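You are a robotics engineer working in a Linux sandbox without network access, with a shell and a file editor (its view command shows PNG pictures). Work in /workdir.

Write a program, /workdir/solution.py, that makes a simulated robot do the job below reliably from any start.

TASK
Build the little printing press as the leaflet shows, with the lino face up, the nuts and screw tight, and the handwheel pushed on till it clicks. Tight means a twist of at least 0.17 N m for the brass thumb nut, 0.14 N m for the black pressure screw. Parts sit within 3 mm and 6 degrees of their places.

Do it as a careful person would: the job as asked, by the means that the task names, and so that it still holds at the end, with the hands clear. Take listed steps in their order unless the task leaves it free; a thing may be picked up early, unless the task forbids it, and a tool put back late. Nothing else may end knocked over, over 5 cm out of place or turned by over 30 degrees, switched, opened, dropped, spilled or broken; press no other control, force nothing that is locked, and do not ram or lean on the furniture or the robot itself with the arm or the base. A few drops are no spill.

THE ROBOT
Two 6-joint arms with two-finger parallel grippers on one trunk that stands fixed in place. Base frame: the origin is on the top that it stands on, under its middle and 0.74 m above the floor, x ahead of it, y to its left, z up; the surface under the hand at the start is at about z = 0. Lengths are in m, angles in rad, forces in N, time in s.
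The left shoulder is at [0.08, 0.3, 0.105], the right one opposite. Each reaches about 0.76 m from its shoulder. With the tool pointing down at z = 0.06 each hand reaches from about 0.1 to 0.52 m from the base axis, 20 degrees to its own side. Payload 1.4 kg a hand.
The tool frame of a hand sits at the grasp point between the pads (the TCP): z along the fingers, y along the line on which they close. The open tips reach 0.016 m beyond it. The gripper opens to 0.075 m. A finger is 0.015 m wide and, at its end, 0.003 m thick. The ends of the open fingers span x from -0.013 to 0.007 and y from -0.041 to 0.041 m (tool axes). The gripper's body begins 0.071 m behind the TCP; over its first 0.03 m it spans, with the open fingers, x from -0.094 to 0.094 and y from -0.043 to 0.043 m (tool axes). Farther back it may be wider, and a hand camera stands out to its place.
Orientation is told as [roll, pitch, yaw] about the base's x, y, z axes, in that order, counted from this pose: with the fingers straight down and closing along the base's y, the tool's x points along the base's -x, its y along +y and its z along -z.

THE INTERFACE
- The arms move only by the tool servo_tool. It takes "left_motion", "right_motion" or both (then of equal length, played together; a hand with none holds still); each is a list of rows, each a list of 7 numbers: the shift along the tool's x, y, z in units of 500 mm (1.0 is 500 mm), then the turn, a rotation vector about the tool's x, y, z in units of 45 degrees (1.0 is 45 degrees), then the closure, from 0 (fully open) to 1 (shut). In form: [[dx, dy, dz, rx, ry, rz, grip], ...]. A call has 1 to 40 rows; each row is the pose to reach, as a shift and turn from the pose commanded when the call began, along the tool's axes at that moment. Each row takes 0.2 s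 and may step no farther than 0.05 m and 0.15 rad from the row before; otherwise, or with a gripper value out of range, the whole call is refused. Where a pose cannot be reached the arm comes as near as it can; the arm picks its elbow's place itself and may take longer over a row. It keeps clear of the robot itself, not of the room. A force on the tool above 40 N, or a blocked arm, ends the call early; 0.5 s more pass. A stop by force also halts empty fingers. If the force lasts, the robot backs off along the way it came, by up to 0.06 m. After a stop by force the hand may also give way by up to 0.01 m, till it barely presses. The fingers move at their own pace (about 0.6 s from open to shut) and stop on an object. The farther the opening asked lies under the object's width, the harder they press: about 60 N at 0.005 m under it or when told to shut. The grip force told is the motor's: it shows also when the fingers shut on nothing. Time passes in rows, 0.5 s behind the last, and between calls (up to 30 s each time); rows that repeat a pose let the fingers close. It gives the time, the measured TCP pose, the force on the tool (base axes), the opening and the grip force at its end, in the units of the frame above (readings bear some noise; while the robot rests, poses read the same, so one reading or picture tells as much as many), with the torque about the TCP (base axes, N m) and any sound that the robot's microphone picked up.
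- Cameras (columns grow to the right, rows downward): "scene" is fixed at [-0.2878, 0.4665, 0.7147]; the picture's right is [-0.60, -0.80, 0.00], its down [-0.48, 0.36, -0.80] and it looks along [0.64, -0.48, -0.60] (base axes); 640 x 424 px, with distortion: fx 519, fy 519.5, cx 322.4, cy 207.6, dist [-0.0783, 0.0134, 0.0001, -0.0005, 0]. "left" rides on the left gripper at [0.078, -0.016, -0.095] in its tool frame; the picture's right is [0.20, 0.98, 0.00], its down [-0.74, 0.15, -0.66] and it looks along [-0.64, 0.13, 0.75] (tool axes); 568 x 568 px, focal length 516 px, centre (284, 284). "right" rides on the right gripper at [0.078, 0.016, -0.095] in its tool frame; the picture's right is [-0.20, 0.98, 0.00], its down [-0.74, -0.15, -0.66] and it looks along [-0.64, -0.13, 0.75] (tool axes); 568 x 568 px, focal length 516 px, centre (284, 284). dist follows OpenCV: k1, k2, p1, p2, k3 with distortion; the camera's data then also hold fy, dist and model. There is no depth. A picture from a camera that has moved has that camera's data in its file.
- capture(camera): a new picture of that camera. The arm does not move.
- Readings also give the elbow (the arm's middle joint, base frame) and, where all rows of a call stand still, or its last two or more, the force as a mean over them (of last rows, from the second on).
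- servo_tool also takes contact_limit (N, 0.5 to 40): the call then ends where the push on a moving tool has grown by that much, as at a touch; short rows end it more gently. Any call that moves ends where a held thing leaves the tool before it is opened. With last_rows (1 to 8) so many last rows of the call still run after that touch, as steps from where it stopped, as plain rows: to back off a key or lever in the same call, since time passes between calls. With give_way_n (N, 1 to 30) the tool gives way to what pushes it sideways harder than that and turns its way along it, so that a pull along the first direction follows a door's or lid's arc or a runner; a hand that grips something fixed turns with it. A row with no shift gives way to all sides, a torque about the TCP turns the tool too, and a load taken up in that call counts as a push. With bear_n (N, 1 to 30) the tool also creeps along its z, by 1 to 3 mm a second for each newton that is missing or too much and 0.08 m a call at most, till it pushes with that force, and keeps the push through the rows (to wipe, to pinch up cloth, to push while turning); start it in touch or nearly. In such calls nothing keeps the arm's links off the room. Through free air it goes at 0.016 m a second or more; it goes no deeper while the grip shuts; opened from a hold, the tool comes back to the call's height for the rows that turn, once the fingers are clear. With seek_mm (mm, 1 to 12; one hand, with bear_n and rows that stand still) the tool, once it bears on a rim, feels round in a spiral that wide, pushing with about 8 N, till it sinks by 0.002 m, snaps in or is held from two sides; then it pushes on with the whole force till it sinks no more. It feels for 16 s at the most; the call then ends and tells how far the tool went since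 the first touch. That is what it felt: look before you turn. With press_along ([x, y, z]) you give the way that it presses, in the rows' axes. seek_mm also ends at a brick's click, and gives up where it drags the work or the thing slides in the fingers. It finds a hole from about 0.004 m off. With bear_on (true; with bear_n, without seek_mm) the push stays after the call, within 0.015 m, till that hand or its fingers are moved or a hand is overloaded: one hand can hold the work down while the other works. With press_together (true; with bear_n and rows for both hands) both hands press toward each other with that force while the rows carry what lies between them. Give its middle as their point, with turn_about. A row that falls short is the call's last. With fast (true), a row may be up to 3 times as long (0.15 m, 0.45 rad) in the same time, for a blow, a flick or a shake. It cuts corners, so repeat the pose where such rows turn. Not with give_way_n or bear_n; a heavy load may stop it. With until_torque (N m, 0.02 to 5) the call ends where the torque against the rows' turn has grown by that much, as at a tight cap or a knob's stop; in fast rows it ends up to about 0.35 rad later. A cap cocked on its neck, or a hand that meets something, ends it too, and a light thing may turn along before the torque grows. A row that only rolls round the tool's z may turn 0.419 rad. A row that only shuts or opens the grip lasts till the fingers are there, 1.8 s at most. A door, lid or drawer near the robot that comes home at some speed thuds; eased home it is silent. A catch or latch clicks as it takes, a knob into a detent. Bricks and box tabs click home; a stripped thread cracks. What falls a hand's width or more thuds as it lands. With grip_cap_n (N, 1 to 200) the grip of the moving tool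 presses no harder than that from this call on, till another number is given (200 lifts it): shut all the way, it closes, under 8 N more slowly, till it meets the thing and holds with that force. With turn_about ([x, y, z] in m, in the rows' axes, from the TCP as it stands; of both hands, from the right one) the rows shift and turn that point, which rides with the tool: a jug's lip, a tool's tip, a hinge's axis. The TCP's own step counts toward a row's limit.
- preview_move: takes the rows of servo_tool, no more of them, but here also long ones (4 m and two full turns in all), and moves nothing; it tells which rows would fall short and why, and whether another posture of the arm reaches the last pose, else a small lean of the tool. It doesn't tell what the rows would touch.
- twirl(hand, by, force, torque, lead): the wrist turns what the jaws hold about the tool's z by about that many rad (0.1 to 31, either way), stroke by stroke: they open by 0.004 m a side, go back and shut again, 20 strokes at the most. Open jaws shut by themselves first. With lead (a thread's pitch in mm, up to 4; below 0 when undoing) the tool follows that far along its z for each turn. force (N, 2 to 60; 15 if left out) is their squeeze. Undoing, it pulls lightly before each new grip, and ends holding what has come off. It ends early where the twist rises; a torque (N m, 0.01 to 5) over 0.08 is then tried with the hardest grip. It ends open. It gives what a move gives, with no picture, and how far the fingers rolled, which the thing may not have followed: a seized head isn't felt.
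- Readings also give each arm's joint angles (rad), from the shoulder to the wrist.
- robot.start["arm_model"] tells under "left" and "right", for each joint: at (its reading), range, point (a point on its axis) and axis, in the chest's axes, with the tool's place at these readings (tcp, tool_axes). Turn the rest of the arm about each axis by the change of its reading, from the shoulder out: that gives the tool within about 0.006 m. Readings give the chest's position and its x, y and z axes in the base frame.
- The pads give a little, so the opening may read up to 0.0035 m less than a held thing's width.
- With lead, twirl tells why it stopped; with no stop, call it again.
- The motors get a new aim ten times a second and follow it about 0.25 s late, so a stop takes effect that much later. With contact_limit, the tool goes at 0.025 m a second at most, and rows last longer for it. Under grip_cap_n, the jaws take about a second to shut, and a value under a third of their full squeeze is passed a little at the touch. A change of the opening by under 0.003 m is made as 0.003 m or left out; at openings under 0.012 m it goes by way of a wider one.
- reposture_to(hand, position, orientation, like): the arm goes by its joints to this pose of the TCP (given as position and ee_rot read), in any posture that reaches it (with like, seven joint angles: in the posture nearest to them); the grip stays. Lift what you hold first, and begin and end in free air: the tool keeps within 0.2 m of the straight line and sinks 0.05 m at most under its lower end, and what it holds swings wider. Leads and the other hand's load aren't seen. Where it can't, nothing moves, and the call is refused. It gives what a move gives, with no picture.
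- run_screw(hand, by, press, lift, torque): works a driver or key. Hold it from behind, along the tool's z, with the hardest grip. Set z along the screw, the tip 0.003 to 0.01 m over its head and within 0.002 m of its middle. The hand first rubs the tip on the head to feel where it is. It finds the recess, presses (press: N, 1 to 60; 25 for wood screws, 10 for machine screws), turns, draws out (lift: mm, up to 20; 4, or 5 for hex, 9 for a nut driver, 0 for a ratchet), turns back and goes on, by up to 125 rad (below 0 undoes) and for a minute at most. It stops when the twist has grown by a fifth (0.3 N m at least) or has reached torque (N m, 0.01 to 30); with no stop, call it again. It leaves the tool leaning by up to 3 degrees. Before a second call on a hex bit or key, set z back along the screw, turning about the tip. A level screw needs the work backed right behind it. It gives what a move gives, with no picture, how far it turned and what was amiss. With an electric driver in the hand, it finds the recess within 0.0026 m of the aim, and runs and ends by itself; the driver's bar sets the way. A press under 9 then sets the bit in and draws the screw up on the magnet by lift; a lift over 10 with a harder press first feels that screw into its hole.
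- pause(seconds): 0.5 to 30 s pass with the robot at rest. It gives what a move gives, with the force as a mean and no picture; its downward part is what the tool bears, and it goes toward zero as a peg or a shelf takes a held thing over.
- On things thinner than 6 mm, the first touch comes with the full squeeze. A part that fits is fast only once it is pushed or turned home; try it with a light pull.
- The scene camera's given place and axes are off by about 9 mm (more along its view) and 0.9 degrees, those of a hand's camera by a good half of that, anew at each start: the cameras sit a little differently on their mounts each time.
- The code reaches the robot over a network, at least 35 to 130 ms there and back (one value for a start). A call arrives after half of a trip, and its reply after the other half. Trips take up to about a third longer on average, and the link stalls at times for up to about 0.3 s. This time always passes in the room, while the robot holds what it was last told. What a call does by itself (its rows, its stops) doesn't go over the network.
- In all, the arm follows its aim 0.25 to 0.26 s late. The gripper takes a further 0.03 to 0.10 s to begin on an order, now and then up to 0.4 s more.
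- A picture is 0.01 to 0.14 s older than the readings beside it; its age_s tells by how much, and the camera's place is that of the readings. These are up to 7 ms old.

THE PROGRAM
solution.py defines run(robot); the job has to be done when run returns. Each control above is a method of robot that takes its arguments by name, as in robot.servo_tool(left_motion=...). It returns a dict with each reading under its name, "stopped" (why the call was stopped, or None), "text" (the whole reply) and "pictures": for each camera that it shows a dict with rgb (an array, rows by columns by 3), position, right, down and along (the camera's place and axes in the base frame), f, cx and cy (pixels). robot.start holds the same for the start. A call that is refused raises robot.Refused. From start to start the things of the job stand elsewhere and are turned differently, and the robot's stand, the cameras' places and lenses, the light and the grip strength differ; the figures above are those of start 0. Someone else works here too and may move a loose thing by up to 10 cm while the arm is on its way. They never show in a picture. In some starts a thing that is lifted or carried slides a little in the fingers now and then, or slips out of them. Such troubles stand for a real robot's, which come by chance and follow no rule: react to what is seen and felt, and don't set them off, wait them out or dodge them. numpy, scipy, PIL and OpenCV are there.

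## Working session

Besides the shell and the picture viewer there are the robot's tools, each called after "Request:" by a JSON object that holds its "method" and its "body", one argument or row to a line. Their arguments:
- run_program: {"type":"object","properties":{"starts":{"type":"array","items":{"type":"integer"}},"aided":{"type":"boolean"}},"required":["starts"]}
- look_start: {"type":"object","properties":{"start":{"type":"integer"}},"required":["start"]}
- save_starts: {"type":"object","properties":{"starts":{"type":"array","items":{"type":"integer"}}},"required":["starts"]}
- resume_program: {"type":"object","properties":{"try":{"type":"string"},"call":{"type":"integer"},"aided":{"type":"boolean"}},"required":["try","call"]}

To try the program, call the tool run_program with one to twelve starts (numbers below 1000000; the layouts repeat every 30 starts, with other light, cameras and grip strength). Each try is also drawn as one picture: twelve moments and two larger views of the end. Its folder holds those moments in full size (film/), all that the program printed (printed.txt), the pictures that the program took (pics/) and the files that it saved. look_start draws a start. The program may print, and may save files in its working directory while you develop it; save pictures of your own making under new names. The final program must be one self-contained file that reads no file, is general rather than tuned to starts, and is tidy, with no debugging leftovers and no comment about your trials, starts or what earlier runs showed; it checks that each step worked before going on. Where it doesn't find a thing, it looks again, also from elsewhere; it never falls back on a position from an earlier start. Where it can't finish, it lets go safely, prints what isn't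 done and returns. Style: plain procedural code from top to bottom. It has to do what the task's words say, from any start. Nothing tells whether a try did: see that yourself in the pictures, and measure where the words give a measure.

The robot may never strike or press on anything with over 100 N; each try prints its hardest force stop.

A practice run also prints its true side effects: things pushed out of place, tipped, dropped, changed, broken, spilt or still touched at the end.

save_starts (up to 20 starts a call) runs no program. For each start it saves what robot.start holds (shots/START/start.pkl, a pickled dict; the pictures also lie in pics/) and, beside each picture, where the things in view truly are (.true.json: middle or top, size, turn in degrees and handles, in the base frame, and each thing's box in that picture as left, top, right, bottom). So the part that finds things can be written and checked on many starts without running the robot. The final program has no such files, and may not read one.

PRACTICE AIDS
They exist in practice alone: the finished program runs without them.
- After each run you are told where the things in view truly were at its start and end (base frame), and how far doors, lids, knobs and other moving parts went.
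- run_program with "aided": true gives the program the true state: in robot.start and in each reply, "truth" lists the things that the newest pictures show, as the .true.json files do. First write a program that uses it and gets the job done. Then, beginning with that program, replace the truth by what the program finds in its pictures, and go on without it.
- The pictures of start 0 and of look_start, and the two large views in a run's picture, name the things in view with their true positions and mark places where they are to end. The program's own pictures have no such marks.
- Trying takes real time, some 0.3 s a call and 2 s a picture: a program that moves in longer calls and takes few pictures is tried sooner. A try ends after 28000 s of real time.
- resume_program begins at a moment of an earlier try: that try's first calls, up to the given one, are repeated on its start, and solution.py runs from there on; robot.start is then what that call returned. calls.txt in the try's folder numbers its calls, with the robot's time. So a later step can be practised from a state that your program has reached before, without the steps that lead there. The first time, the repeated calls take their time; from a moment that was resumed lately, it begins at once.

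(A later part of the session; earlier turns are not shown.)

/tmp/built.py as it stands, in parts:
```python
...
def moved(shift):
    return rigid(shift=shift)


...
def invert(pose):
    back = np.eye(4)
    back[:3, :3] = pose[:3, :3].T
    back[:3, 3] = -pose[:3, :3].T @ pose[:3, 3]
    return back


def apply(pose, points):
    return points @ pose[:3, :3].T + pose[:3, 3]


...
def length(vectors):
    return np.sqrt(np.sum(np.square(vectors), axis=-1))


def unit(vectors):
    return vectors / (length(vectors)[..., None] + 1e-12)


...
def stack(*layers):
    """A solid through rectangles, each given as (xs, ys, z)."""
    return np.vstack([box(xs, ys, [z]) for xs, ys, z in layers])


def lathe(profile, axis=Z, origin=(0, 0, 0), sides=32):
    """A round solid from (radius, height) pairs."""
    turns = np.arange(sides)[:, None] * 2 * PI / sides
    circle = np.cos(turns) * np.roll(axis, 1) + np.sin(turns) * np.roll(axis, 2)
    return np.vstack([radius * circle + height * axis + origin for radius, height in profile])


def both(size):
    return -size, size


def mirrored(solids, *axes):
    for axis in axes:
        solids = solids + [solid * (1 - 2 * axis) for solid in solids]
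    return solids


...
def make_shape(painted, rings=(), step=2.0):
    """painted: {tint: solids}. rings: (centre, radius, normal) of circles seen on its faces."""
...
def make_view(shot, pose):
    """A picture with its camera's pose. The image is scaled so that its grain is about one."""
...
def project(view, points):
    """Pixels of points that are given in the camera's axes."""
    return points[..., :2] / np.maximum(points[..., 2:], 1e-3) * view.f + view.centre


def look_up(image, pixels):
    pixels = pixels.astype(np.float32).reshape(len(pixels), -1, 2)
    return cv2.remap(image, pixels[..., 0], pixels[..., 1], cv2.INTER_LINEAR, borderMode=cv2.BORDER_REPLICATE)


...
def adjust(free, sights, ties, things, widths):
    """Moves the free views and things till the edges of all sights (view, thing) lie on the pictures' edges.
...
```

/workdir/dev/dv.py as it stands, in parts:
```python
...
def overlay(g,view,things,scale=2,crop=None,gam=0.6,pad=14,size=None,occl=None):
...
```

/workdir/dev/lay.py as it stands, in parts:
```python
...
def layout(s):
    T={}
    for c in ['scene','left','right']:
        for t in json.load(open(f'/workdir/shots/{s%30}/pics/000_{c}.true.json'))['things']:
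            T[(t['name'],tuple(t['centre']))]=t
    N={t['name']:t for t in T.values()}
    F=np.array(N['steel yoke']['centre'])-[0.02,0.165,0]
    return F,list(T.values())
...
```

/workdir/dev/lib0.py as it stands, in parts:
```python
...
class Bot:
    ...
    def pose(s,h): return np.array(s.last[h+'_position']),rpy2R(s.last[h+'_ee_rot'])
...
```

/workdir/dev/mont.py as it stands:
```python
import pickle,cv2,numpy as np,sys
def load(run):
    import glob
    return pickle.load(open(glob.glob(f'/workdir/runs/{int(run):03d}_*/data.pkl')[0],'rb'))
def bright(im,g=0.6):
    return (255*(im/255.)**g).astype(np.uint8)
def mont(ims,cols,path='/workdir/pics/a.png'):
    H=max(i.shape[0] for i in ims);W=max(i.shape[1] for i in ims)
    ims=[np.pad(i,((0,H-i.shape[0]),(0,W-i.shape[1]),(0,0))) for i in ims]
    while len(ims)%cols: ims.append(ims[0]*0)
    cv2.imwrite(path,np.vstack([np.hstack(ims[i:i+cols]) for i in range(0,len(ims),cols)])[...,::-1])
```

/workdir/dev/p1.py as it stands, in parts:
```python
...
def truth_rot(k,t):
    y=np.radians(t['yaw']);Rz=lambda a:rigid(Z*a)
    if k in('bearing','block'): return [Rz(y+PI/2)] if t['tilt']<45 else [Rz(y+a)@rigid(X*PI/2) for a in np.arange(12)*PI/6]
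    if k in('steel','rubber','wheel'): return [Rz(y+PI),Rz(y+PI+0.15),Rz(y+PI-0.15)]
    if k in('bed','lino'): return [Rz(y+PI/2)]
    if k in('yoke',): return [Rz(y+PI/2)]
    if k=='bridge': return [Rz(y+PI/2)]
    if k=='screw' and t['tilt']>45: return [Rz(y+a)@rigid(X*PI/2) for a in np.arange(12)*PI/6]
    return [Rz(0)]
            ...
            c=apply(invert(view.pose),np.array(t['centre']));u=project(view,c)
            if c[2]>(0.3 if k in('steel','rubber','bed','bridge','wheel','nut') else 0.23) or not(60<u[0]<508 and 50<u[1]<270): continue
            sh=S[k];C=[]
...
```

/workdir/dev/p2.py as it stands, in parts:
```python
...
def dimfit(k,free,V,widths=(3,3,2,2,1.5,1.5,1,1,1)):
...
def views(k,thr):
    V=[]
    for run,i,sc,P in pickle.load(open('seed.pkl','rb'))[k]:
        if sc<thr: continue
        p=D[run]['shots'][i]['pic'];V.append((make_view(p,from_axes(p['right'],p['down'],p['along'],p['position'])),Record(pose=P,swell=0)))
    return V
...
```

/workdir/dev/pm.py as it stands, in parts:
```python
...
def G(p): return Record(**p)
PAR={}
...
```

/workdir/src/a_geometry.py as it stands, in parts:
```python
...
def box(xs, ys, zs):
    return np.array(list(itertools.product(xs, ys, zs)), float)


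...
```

View /workdir/pics/a.png

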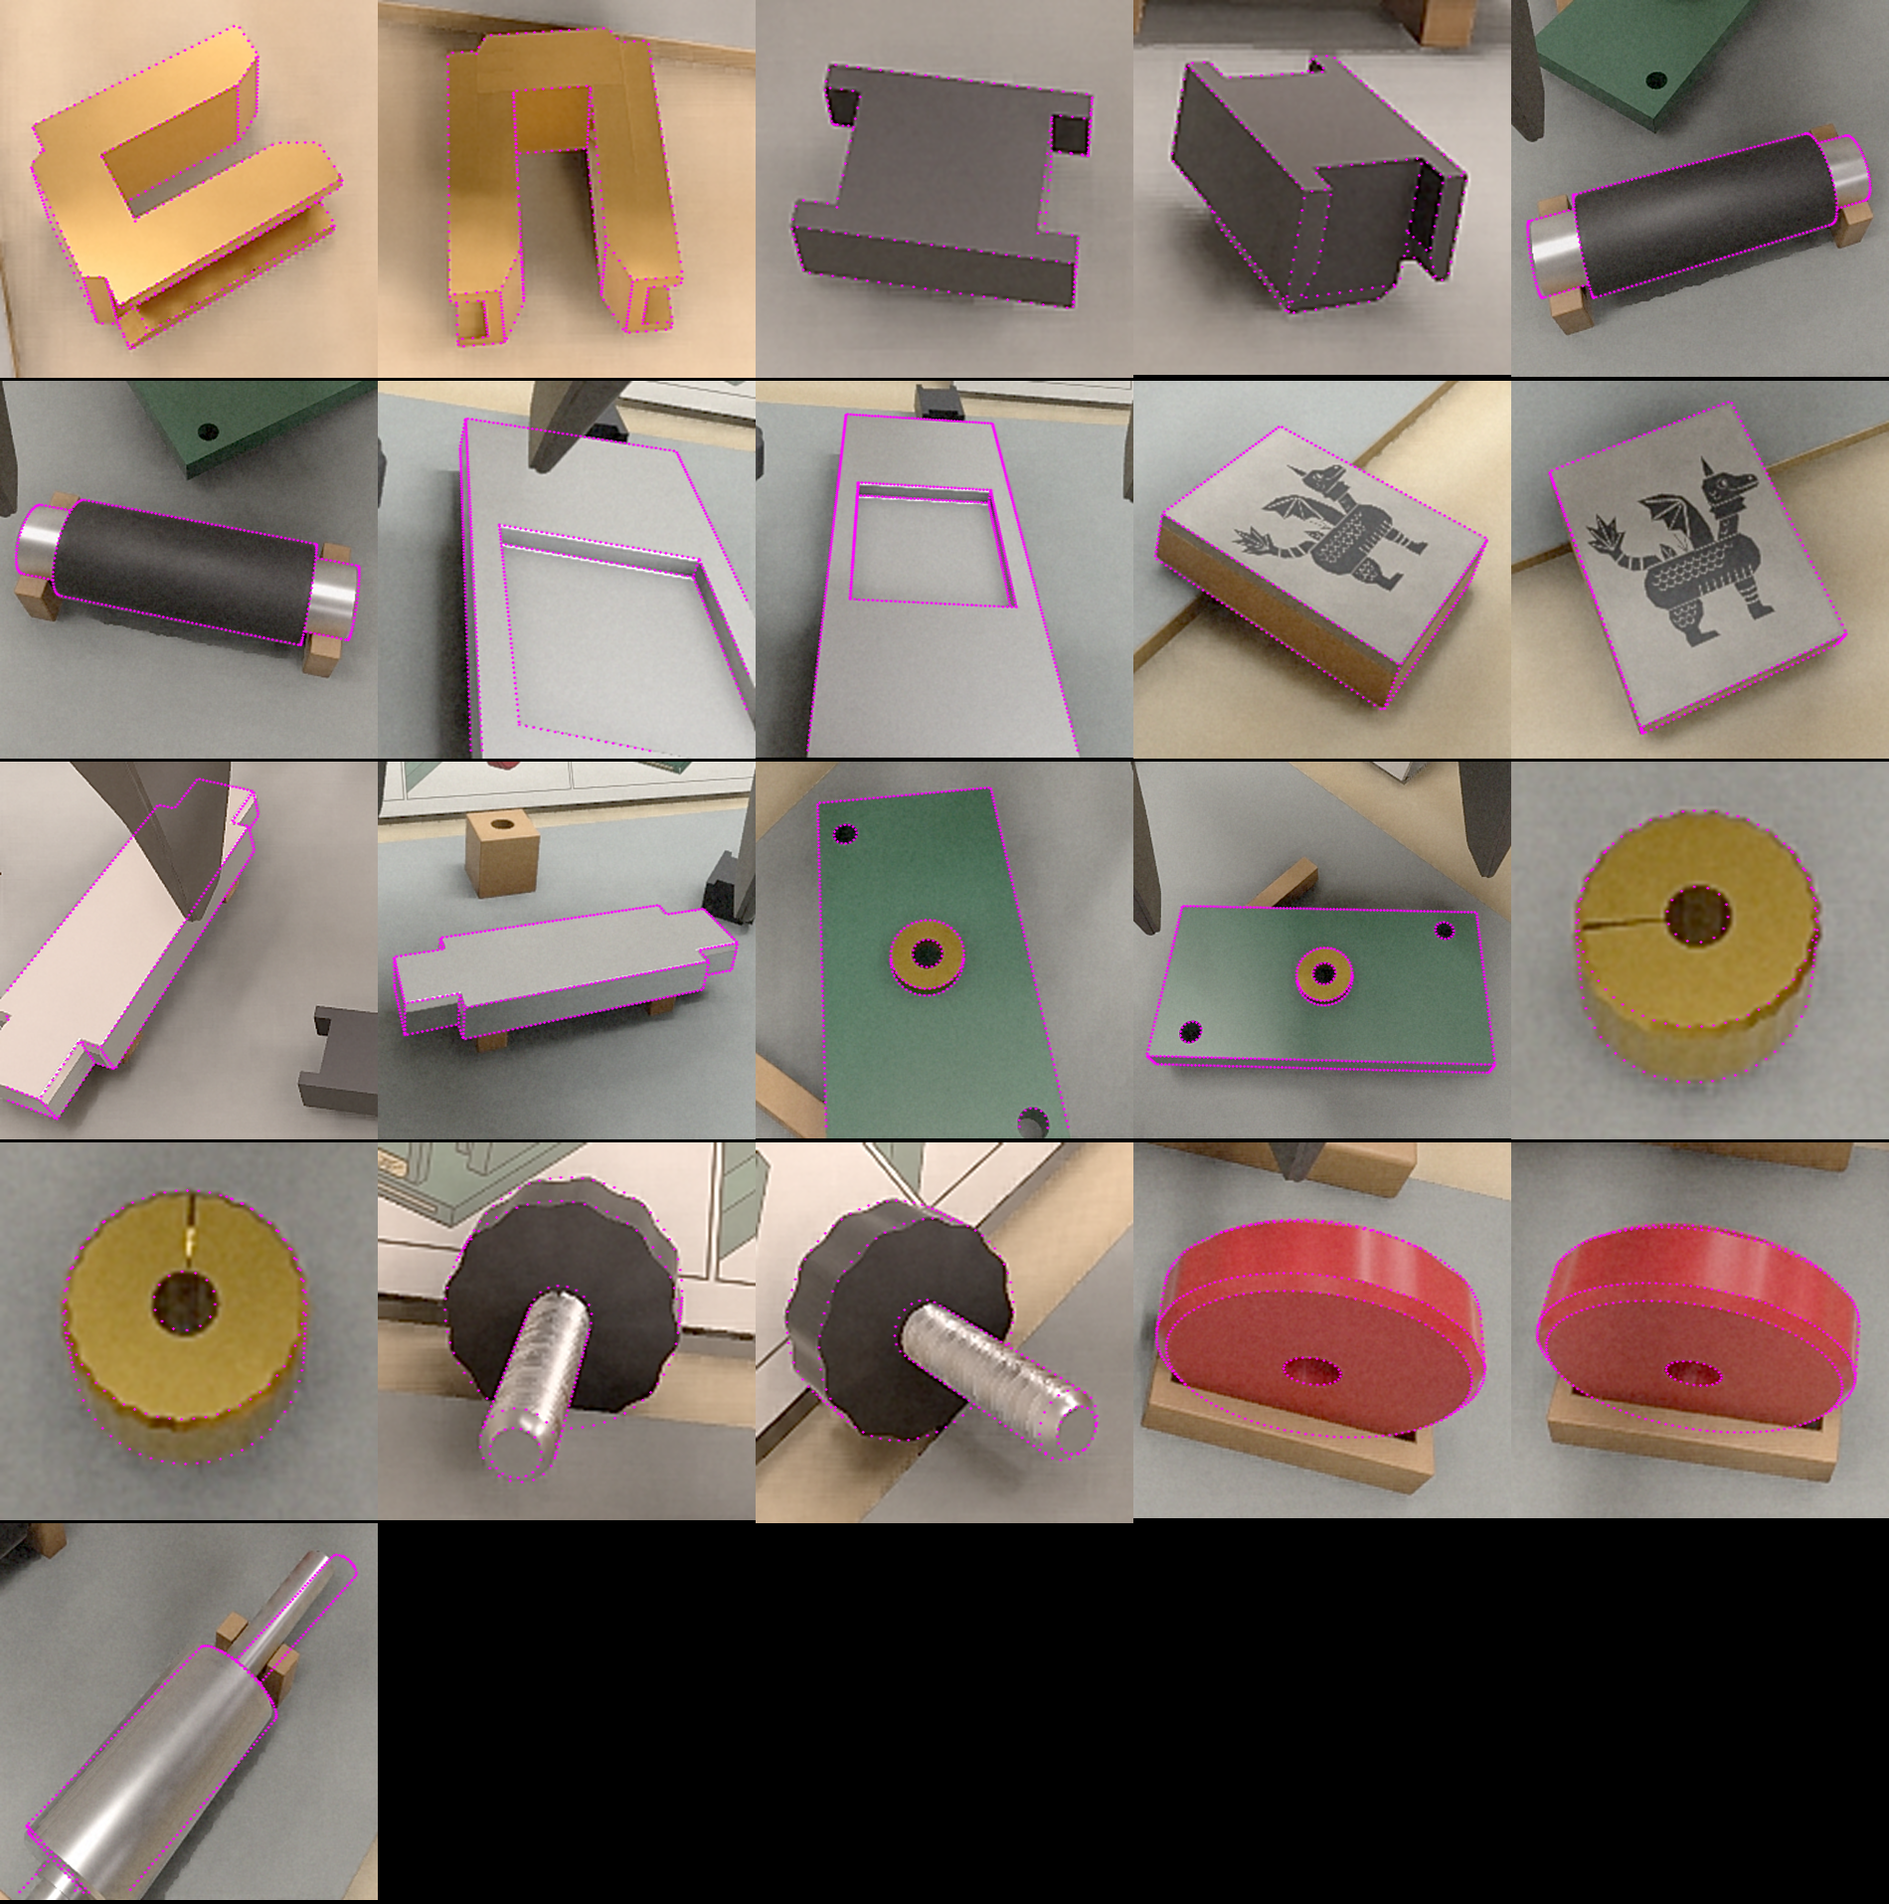

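```bash
cd /workdir/dev; cat >> pm.py <<'E'
PAR['frame']=dict(bx=85,by=56,bz=10.4,xi=10.5,xt=26,xf=41.9,yi=35,yo=47,zt=121,sx=18.5,sy=41,sr=2.9,sz=145,ch=1,cz=2,st=2.2,sc=1,
  ry0=18,ry1=26,rx0=17,rx1=82.3,rz0=42,rz1=49,lx0=20.3,lx1=30,lx2=69.6,lx3=79,ly0=18.8,ly1=25.4,gy=29.6,gx0=15,gx1=26,gz0=43.3,gz1=57.6,gz2=61.2,gy2=33,fz=20.4)
def frame(p):
    g=G(p)
    post=stack(((g.xi,g.xf),(g.yi,g.yo),g.bz),((g.xi+g.ch,g.xt),(g.yi,g.yo),g.zt));post=np.vstack([post,box([g.xi],(g.yi,g.yo),[g.zt-g.cz])])
    green=[box(both(g.bx),both(g.by),(0,g.bz))]+mirrored([box(both(g.xi),(g.yi,g.yo),(g.bz,g.fz))],Y)+mirrored([post,box((g.lx0,g.lx1),(g.ly0,g.ly1),(g.bz,g.rz0)),box((g.lx2,g.lx3),(g.ly0,g.ly1),(g.bz,g.rz0))],X,Y)
    steel=mirrored([box((g.rx0,g.rx1),(g.ry0,g.ry1),(g.rz0,g.rz1))],X,Y)+[lathe([(g.sr,g.zt),(g.sr,g.sz-g.sc),(g.st,g.sz)],origin=(-s*g.sx,s*g.sy,0),sides=16) for s in(1,-1)]
    brass=mirrored([stack(((g.gx0,g.gx1),(g.gy,g.yi),g.gz0),((g.gx0,g.gx1),(g.gy,g.yi),g.gz1),((g.gx0,g.gx1),(g.gy2,g.yi),g.gz2))],X,Y)
    return {'green':green,'steel':steel,'bronze':brass},()
E
cat > p3.py <<'E'
from p2 import *
S=pickle.load(open('views9.pkl','rb'));S=sorted(S,key=lambda s:-s['sc'])[:90:3]
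V=[]
for s in S:
    C=s['C'].copy();C[:3,3]*=0.992
    V.append((make_view(s['pic'],invert(C)),Record(pose=np.eye(4),swell=0)))
print([round(length(v.pose[:3,3]-[0,0,.06]),2) for v,_ in V])
dimfit('frame',[f for f in pm.PAR['frame'] if f not in('sy','bx')],V,(2,2,1.5,1,1,1))
V.sort(key=lambda v:length(v[0].pose[:3,3]-[0,0,0.1]))
mont([overlay(g,v,[t],size=760) for v,t in V[:4]],2)
E
python p3.py
```

```text
[np.float64(0.37), np.float64(0.4), np.float64(0.34), np.float64(0.38), np.float64(0.32), np.float64(0.37), np.float64(0.27), np.float64(0.33), np.float64(0.36), np.float64(0.39), np.float64(0.35), np.float64(0.38), np.float64(0.36), np.float64(0.42), np.float64(0.35), np.float64(0.3), np.float64(0.36), np.float64(0.35), np.float64(0.3), np.float64(0.32), np.float64(0.4), np.float64(0.36), np.float64(0.31), np.float64(0.32), np.float64(0.27), np.float64(0.31), np.float64(0.31), np.float64(0.42), np.float64(0.28), np.float64(0.36)]
frame 30 score 0.78 rms 0.41 by=55.86(0.02) bz=10.35(0.03) xi=10.62(0.01) xt=25.94(0.01) xf=41.84(0.02) yi=35.29(0.01) yo=46.90(0.01) zt=120.57(0.05) sx=18.57(0.02) sr=2.95(0.01) sz=144.94(0.06) ch=1.07(0.03) cz=1.92(0.05) st=1.94(0.04) sc=0.87(0.07) ry0=17.95(0.01) ry1=26.18(0.01) rx0=16.88(0.03) rx1=82.12(0.03) rz0=42.00(0.04) rz1=48.73(0.04) lx0=20.22(0.03) lx1=29.92(0.03) lx2=69.48(0.02) lx3=78.98(0.02) ly0=18.91(0.02) ly1=25.28(0.02) gy=29.62(0.03) gx0=15.05(0.03) gx1=26.25(0.03) gz0=42.79(0.10) gz1=57.48(0.07) gz2=61.22(0.06) gy2=33.96(0.07) fz=20.27(0.05)
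```

View /workdir/pics/a.png

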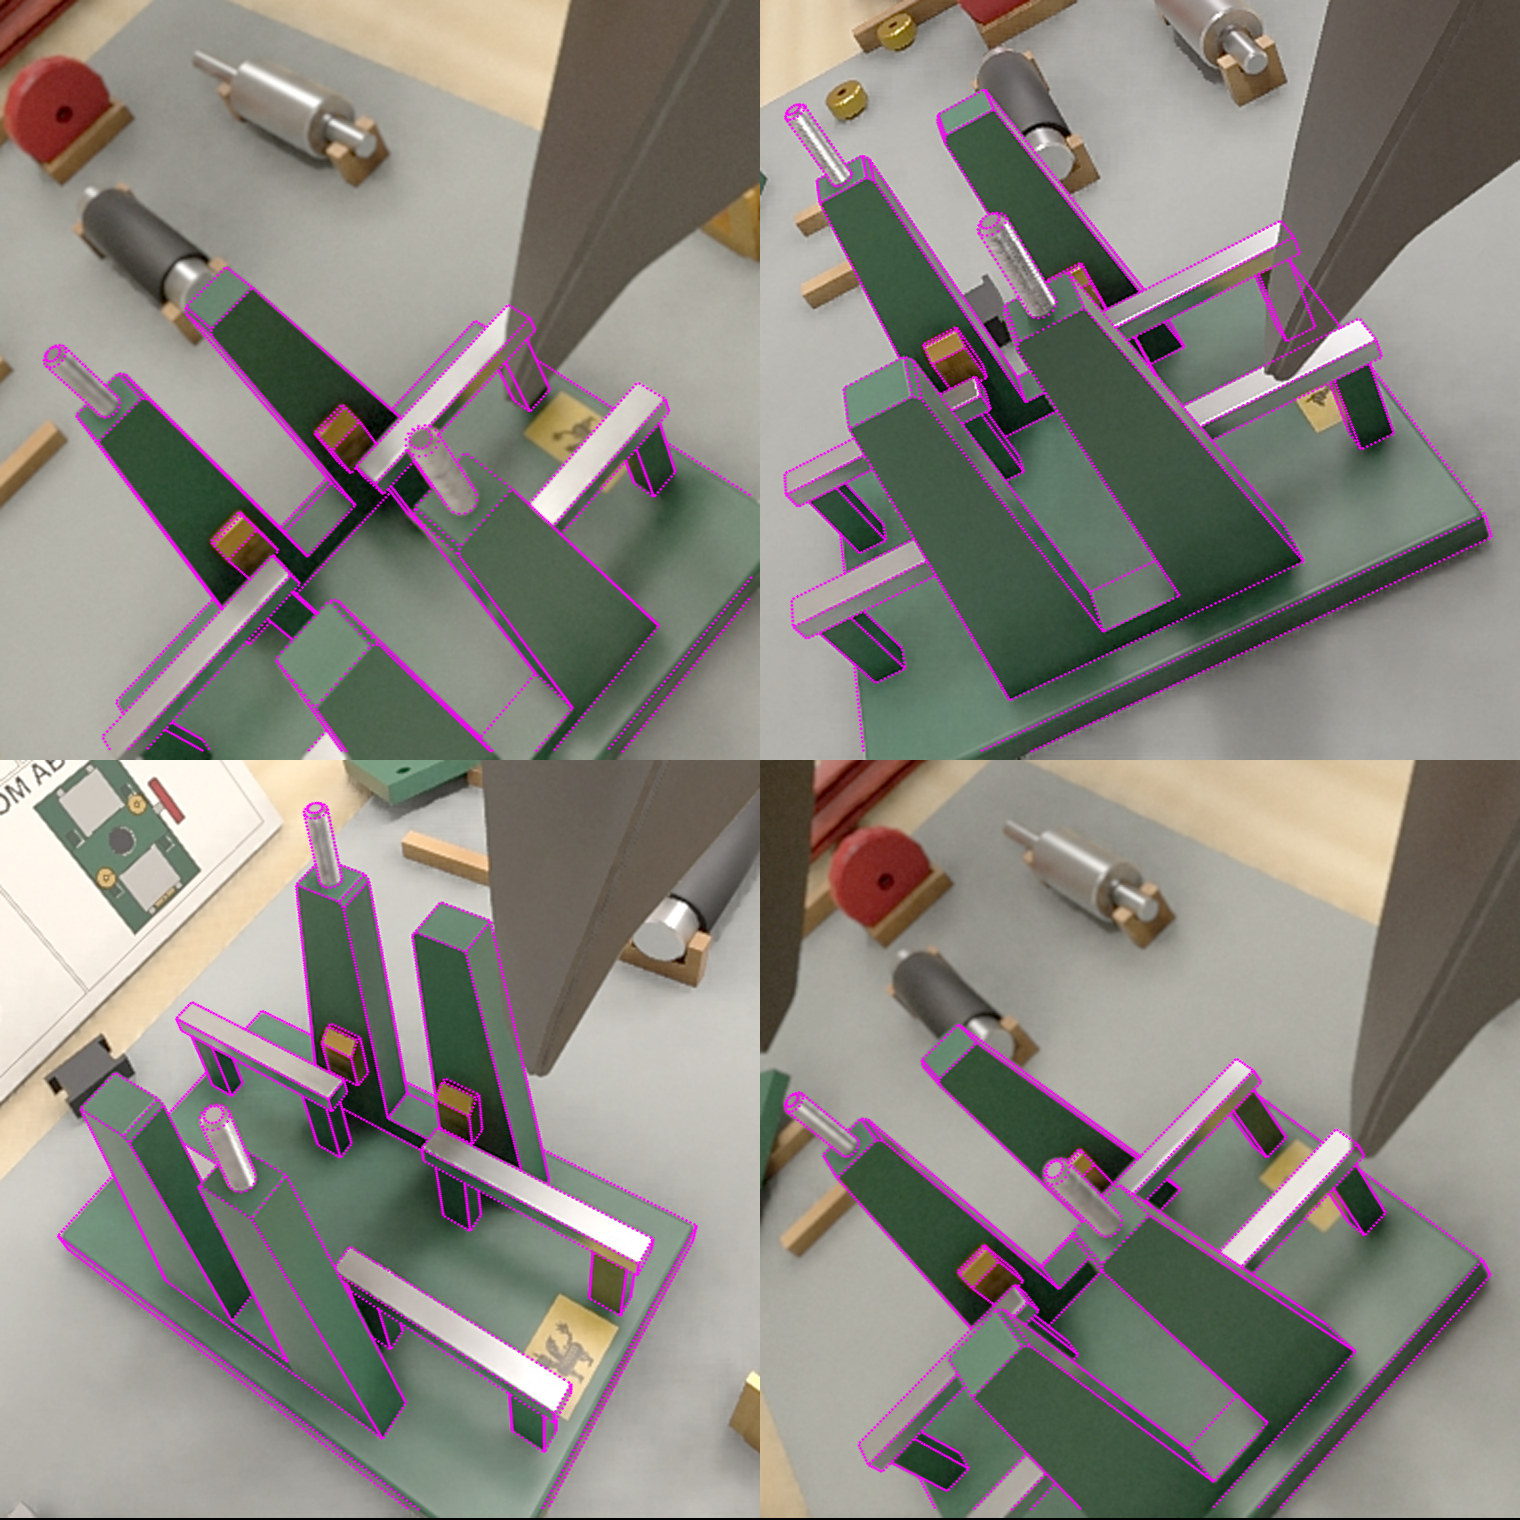

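```bash
cd /workdir/dev; cat > p4.py <<'E'
from p2 import *
S=pickle.load(open('views9.pkl','rb'))
pm.PAR['frame'].update(by=55.9,bz=10.35,xi=10.6,xt=25.95,xf=41.85,yi=35.25,yo=46.9,zt=120.6)
sh=make_shape(*pm.frame(pm.PAR['frame']),step=3)
V=[]
for s in S:
    if s['sc']<0.6: continue
    C=s['C'].copy();C[:3,3]*=0.992;v=make_view(s['pic'],invert(C));th=Record(pose=np.eye(4),shape=sh,swell=0)
    adjust([v],[(v,th)],[],[],(2,1.5,1,1));v.pose=moved([0,0,0.0013])@v.pose;v.run=s['run'];v.h=s['h'];V.append(v)
pickle.dump([(v.rgb.astype(np.uint8),v.pose,v.run,v.h) for v in V],open('v9.pkl','wb'))
from lay import layout
for run in sorted(set(v.run for v in V)):
    F,Th=layout(int(run.split('start')[1]));print(run,[(t['name'][-6:],((np.array(t['centre'])-F*[1,1,0])*1000).round().tolist(),t['yaw']) for t in Th if 'roller' in t['name'] or 'wheel' in t['name']])
ims=[]
for z in(0,0.010,0.022):
    xs,ys=np.meshgrid(np.arange(0.2,-0.2,-0.0005),np.arange(0.4,-0.42,-0.0005),indexing='ij');P=np.stack([xs,ys,xs*0+z],-1);A=[]
    for v in V:
        c=apply(invert(v.pose),P[::2,::2]);u=project(v,c);im=look_up(v.rgb,u);ok=(u>0).all(2)&(u[...,0]<567)&(u[...,1]<255+0*u[...,0])|((u>0).all(2)&(abs(u[...,0]-284)<110)&(u[...,1]<480))
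        im=im/np.median(im[ok],axis=0)*130;im[~ok]=np.nan;A.append(im.astype(np.float16))
    im=np.nan_to_num(np.nanmedian(np.array(A,np.float32),0)).clip(0,255).astype(np.uint8);im=cv2.resize(im,None,fx=2,fy=2)
    for x in range(-200,200,20): cv2.line(im,(0,400-2*x),(1640,400-2*x),(0,0,255) if x%100==0 else (90,90,160),1)
    for y in range(-400,400,20): cv2.line(im,(800-2*y,0),(800-2*y,800),(0,0,255) if y%100==0 else (90,90,160),1)
    ims.append(im[40:760])
mont(ims,1)
E
python p4.py 2>&1 | grep -v Warn
```

```text
../runs/009_start1 [('roller', [-120.0, -207.0, 26.0], 150.0), ('roller', [-30.0, -195.0, 26.0], 175.0), ('dwheel', [-54.0, -312.0, 34.0], -180.0)]
../runs/009_start13 [('roller', [-120.0, -207.0, 26.0], 154.0), ('roller', [-30.0, -195.0, 26.0], 171.0), ('dwheel', [-54.0, -312.0, 34.0], -180.0)]
../runs/009_start25 [('roller', [-120.0, -207.0, 26.0], 153.0), ('dwheel', [-54.0, -312.0, 34.0], -180.0)]
../runs/009_start8 [('roller', [-120.0, -207.0, 26.0], 148.0), ('roller', [-30.0, -195.0, 26.0], 174.0), ('dwheel', [-54.0, -312.0, 34.0], -180.0)]
```

View /workdir/pics/a.png

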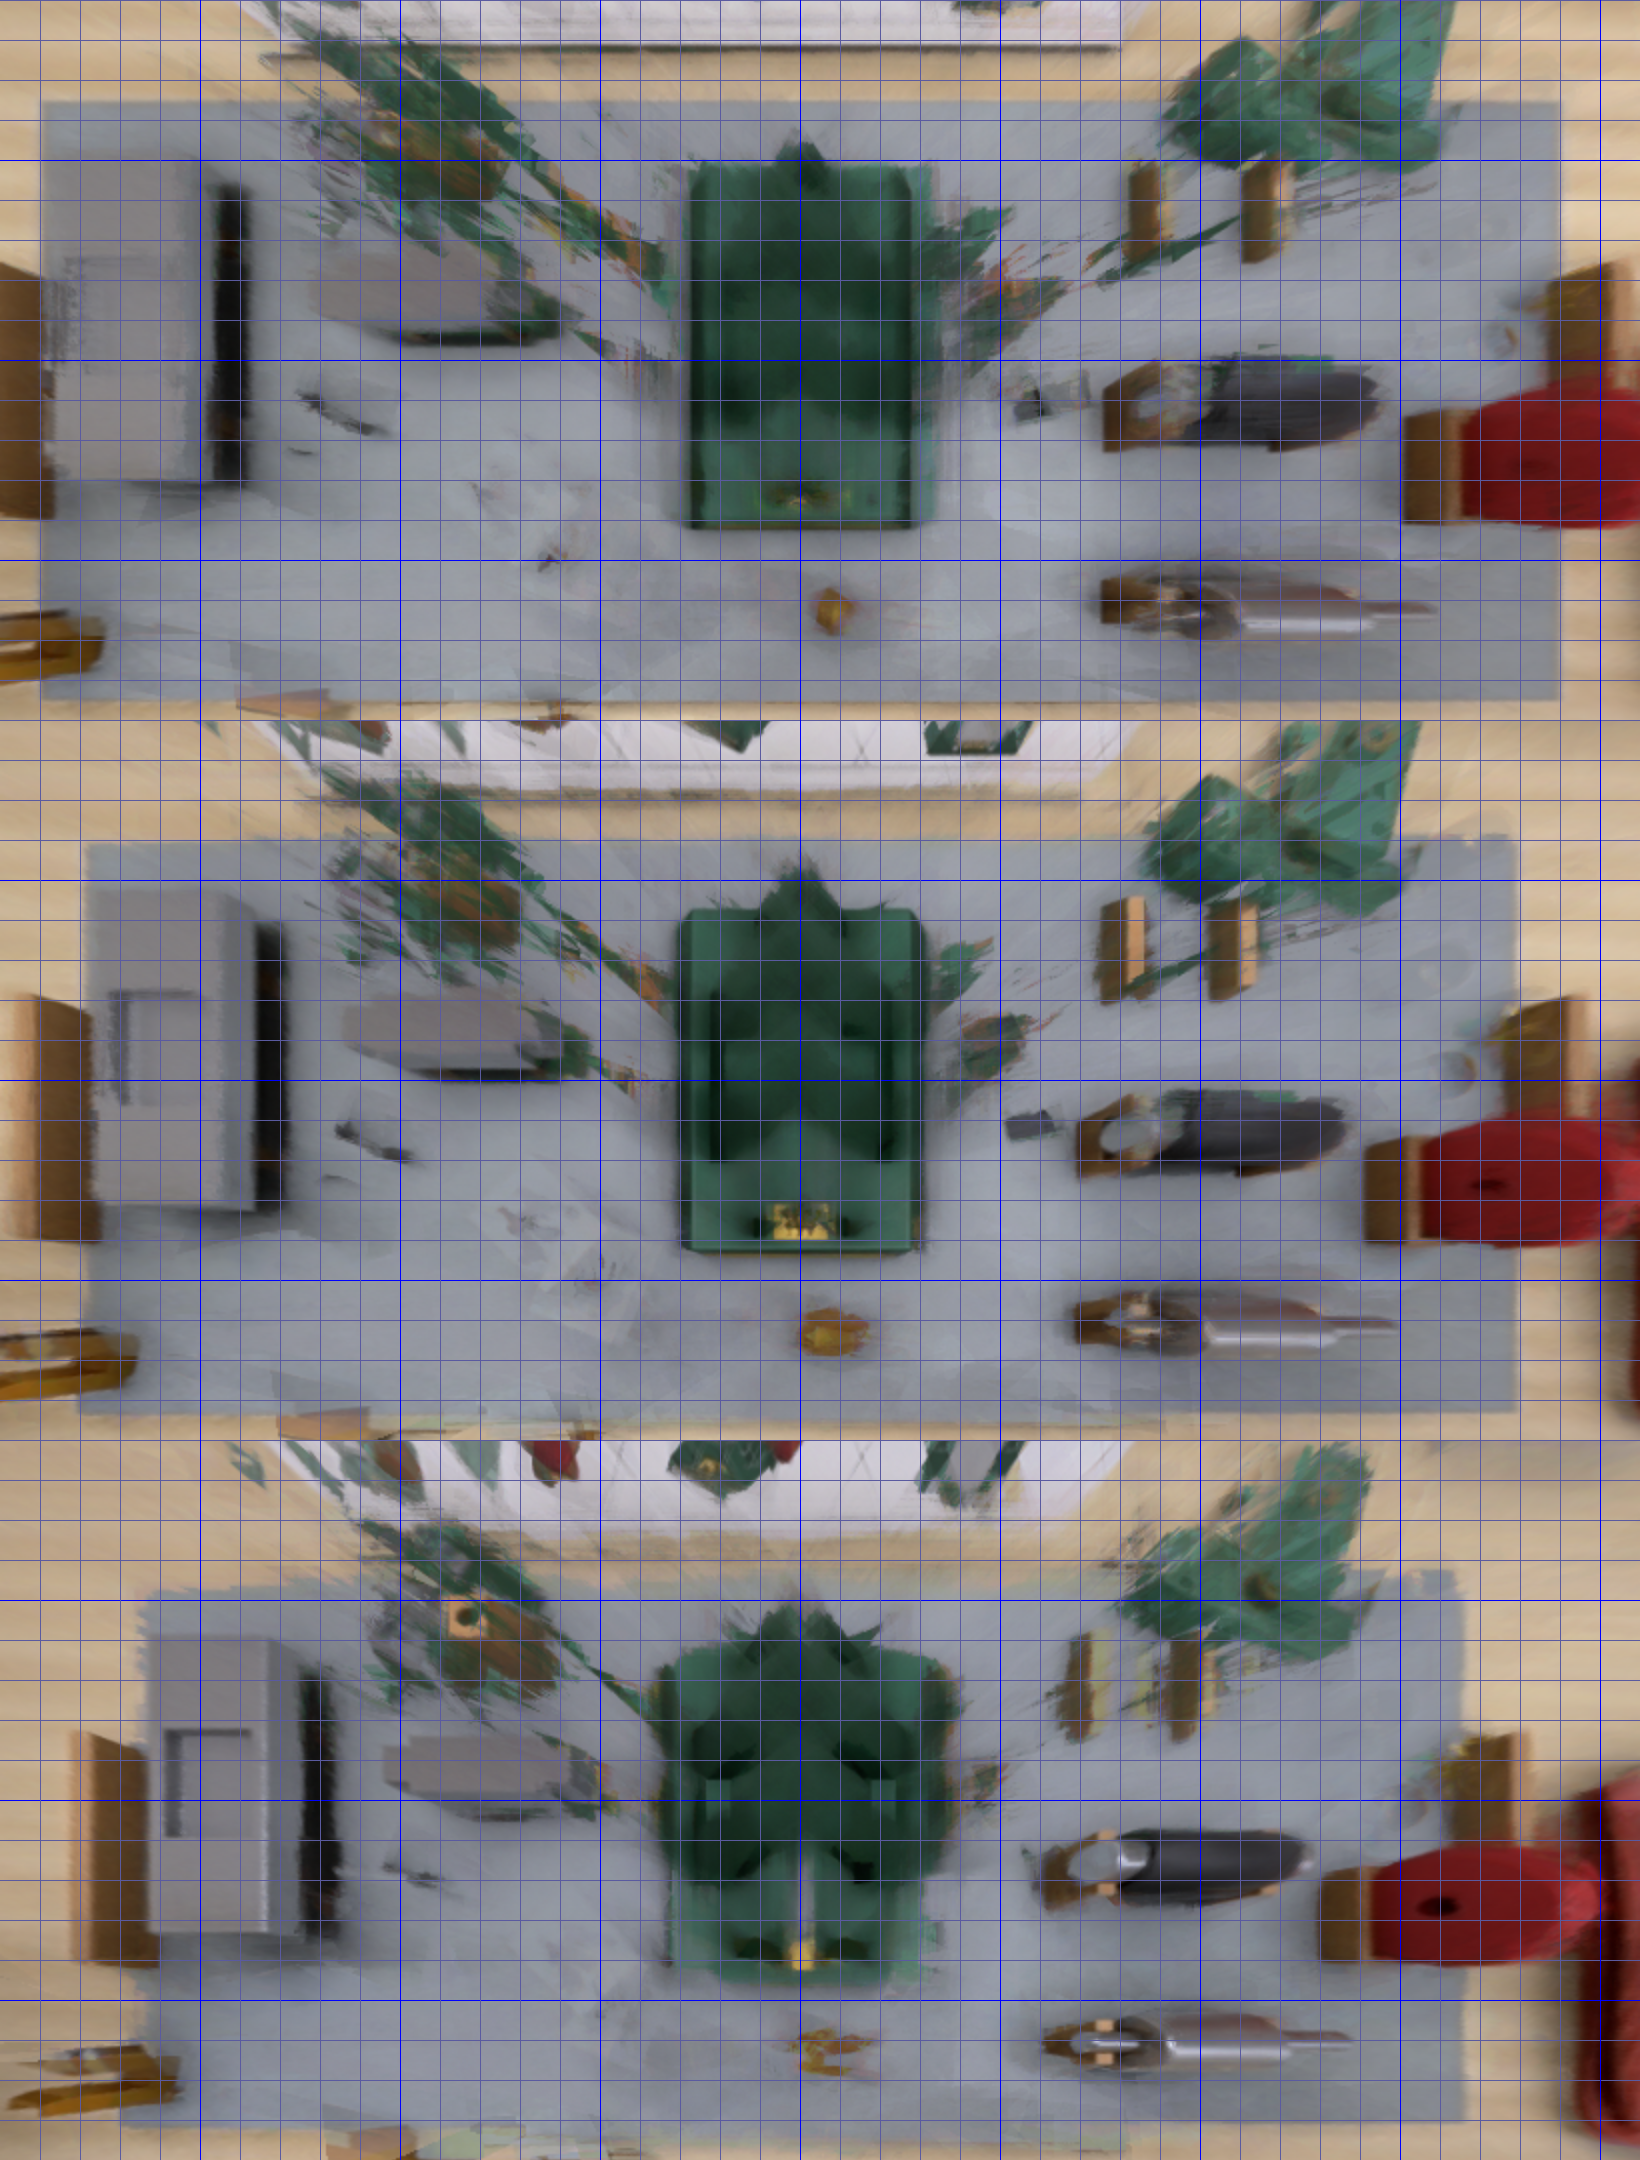

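```bash
cd /workdir/dev; sed -i 's/return \[Rz(y+PI),Rz(y+PI+0.15),Rz(y+PI-0.15)\]/return [Rz(0)]/; s/not(60<u\[0\]<508 and 50<u\[1\]<270)/not(60<u[0]<508 and 50<u[1]<(330 if k=="steel" else 270))/' p1.py; python p1.py | tr '|' '\n' | grep -E "rubber|steel" | tr '\n' '|'
cat >> pm.py <<'E'
PAR['nut']=dict(r=10.8,h=14,zb=2,ri=2.8,rb=7)
def nut(p):
    g=G(p)
    return {'brass':[lathe([(g.r,g.zb),(g.r,g.h)]),lathe([(g.rb,0),(g.rb,g.zb)],sides=20)]},[((0,0,g.h),g.ri,Z)]
E
cat > p5.py <<'E'
from p2 import *
V=views('steel',.45);sh=make_shape(*pm.steel(pm.PAR['steel']))
for rgb,P,run,h in pickle.load(open('v9.pkl','rb')):
    v=make_view(dict(rgb=rgb,f=516.4,cx=284,cy=284),P);th=Record(pose=moved([-0.12,-0.19,0.020]),shape=sh,swell=0)
    c=project(v,apply(invert(P),sh.corners+th.pose[:3,3]))
    if c.min()>10 and c.max(0)[0]<560 and c.max(0)[1]<240 and h=='right': V.append((v,th))
dimfit('steel',[f for f in pm.PAR['steel'] if f not in('b',)],V,(4,4,3,3,2,2,1.5,1,1))
ims=[overlay(g,v,[t],size=450) for v,t in V[:6]]
V=views('nut',.45);dimfit('nut',['zb','ri'],V);V.sort(key=lambda v:abs(unit(v[0].pose[:3,3]-v[1].pose[:3,3])[2]))
mont(ims+[overlay(g,v,[t],size=450) for v,t in V[:2]],4)
E
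python p5.py
```

```text
 12 15 steel 0.64 0.71 | 12 15 rubber 0.65 0.73 | 12 16 rubber 0.71 0.71 | 12 17 rubber 0.68 0.81 | 12 18 rubber 0.70 0.77 | 7 12 steel 0.57 0.64 | 7 13 steel 0.62 0.65 | 7 13 rubber 0.25 0.42 | 7 18 rubber 0.74 0.77 | 7 19 rubber 0.70 0.74 |steel 3 score 0.68 rms 0.45 r=14.55(0.10) l=30.74(0.18) rc=13.26(0.14) lc=1.05(0.07) rs=5.26(0.05) a=50.85(0.39) bc=2.23(0.38) rb=2.05(0.49)
nut 13 score 0.76 rms 0.39 zb=4.32(0.10) ri=2.69(0.05)
```

View /workdir/pics/a.png

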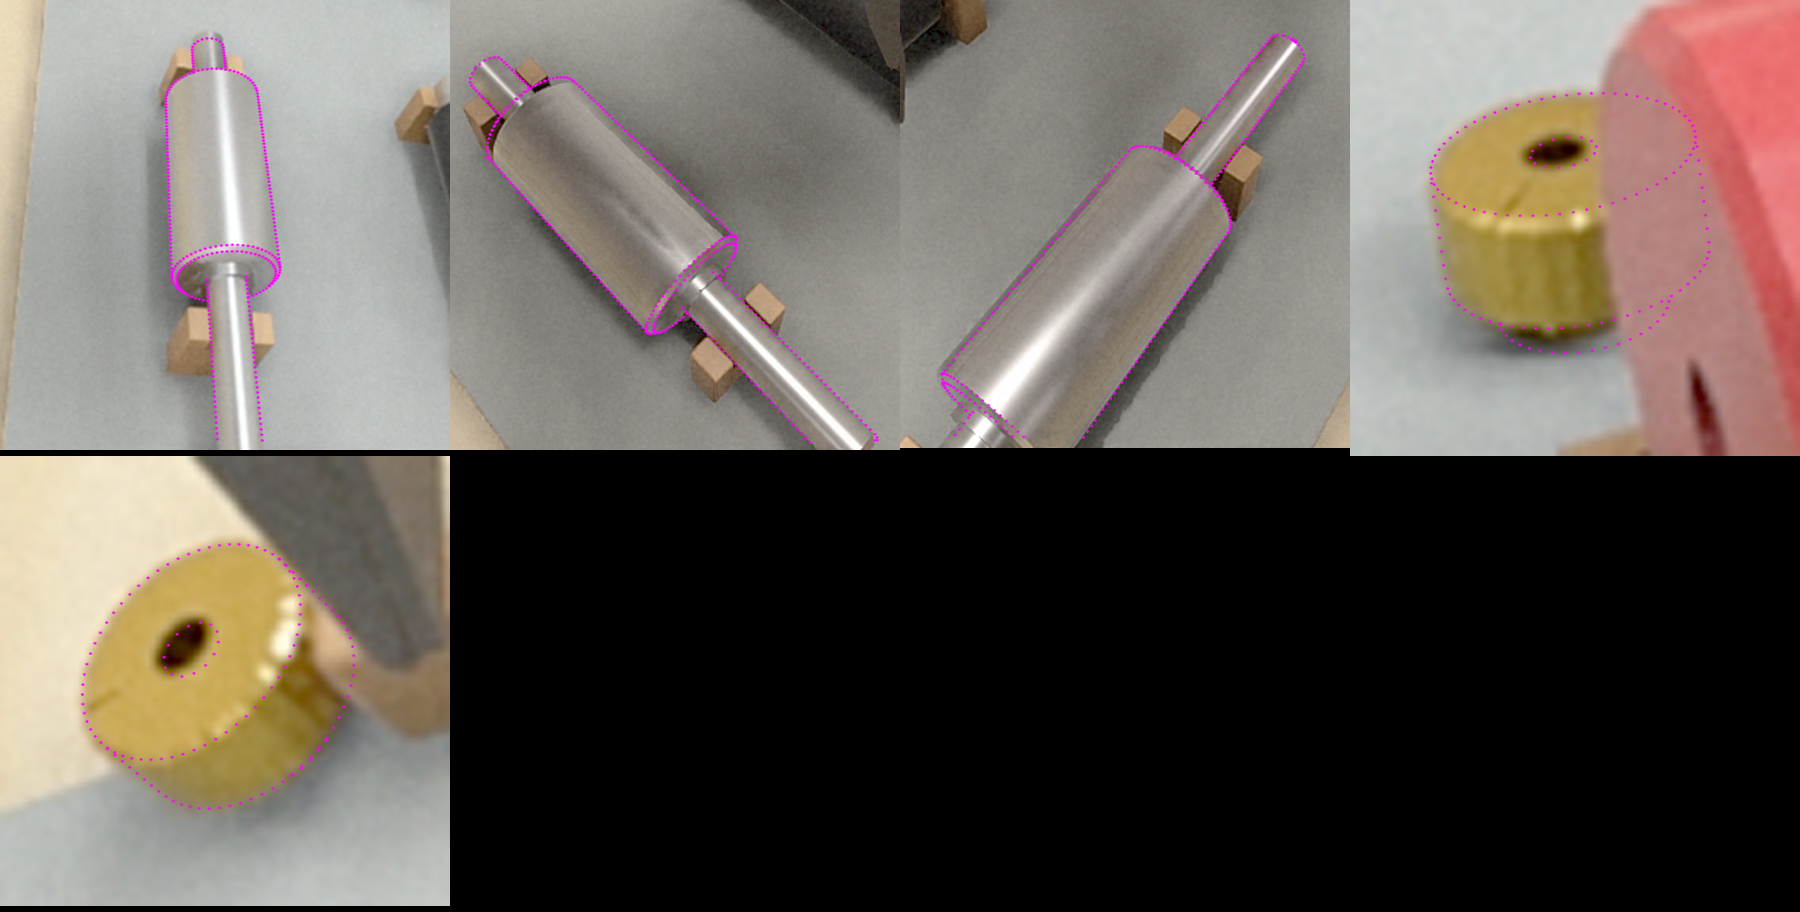

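```bash
cd /workdir/dev; python - <<'E'
from lay import *
from collections import defaultdict
D=defaultdict(list)
for s in range(30):
    F,T=layout(s)
    for t in T:
        if any(k in t['name'] for k in('post','can','shirt','leaf')): D[t['name']].append([*(np.array(t['centre'])-F*[1,1,0]),*t['size'],t['yaw'],*t['centre'][:2]])
np.set_printoptions(linewidth=200,suppress=True,precision=3)
for k,v in D.items(): v=np.array(v);print(k,len(v),v.min(0),v.max(0))
print(np.unique(np.array(D['blue postcard pack'])[:,:2].round(2),axis=0).tolist())
E
python lay.py; python - <<'E'
import cv2,numpy as np,sys
sys.path.insert(0,'/workdir/dev')
from mont import mont
mont([cv2.imread(f'/workdir/shots/{s}/pics/000_scene.png')[...,::-1] for s in (1,4,7,9,14,20)],3,'/workdir/pics/b.png')
E
```

```text
blue postcard pack 4 [  0.282  -0.43    0.011   0.105   0.148   0.022 -93.      0.612  -0.46 ] [  0.282  -0.43    0.011   0.105   0.148   0.022 -93.      0.612  -0.41 ]
blue relief ink can 6 [  0.182   0.66    0.027   0.07    0.07    0.054 -90.      0.562   0.53 ] [  0.182   0.66    0.027   0.07    0.07    0.054 -90.      0.562   0.58 ]
press leaflet 2 [  0.245   0.018   0.133   0.42    0.193   0.265 -90.      0.581  -0.112] [  0.251   0.06    0.133   0.42    0.193   0.265 -90.      0.625   0.08 ]
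folded red t-shirt 11 [ -0.08   -0.535   0.01    0.189   0.229   0.021 -91.      0.3    -0.665] [ -0.07   -0.531   0.031   0.189   0.229   0.021 -89.      0.31   -0.461]
[[0.28, -0.43]]
3 bronze fork bearing [0.141, 0.082, 0.018] r 0.233 0
4 bronze fork bearing [0.121, 0.11, 0.018] r 0.200 0
5 bronze fork bearing [0.142, 0.048, 0.018] r 0.265 0
6 bronze fork bearing [0.144, 0.274, 0.02] r 0.088 22
10 lino block [0.165, 0.023, 0.013] r 0.296 0
11 lino block [0.132, 0.026, 0.007] r 0.283 0
12 lino block [0.138, 0.243, 0.007] r 0.097 0
14 bronze fork bearing [0.17, -0.047, 0.024] r 0.364 0
14 lino block [0.131, 0.054, 0.007] r 0.256 0
17 bronze fork bearing [0.135, 0.198, 0.018] r 0.127 0
18 bronze fork bearing [0.165, 0.249, 0.018] r 0.117 0
19 lino block [0.138, 0.231, 0.007] r 0.104 0
21 bronze fork bearing [0.155, 0.253, 0.018] r 0.106 0
22 lino block [0.147, -0.006, 0.011] r 0.318 8
27 bronze fork bearing [0.087, 0.101, 0.018] r 0.201 0
28 bronze fork bearing [0.135, -0.042, 0.018] r 0.350 0
28 lino block [0.148, 0.214, 0.011] r 0.123 8
```

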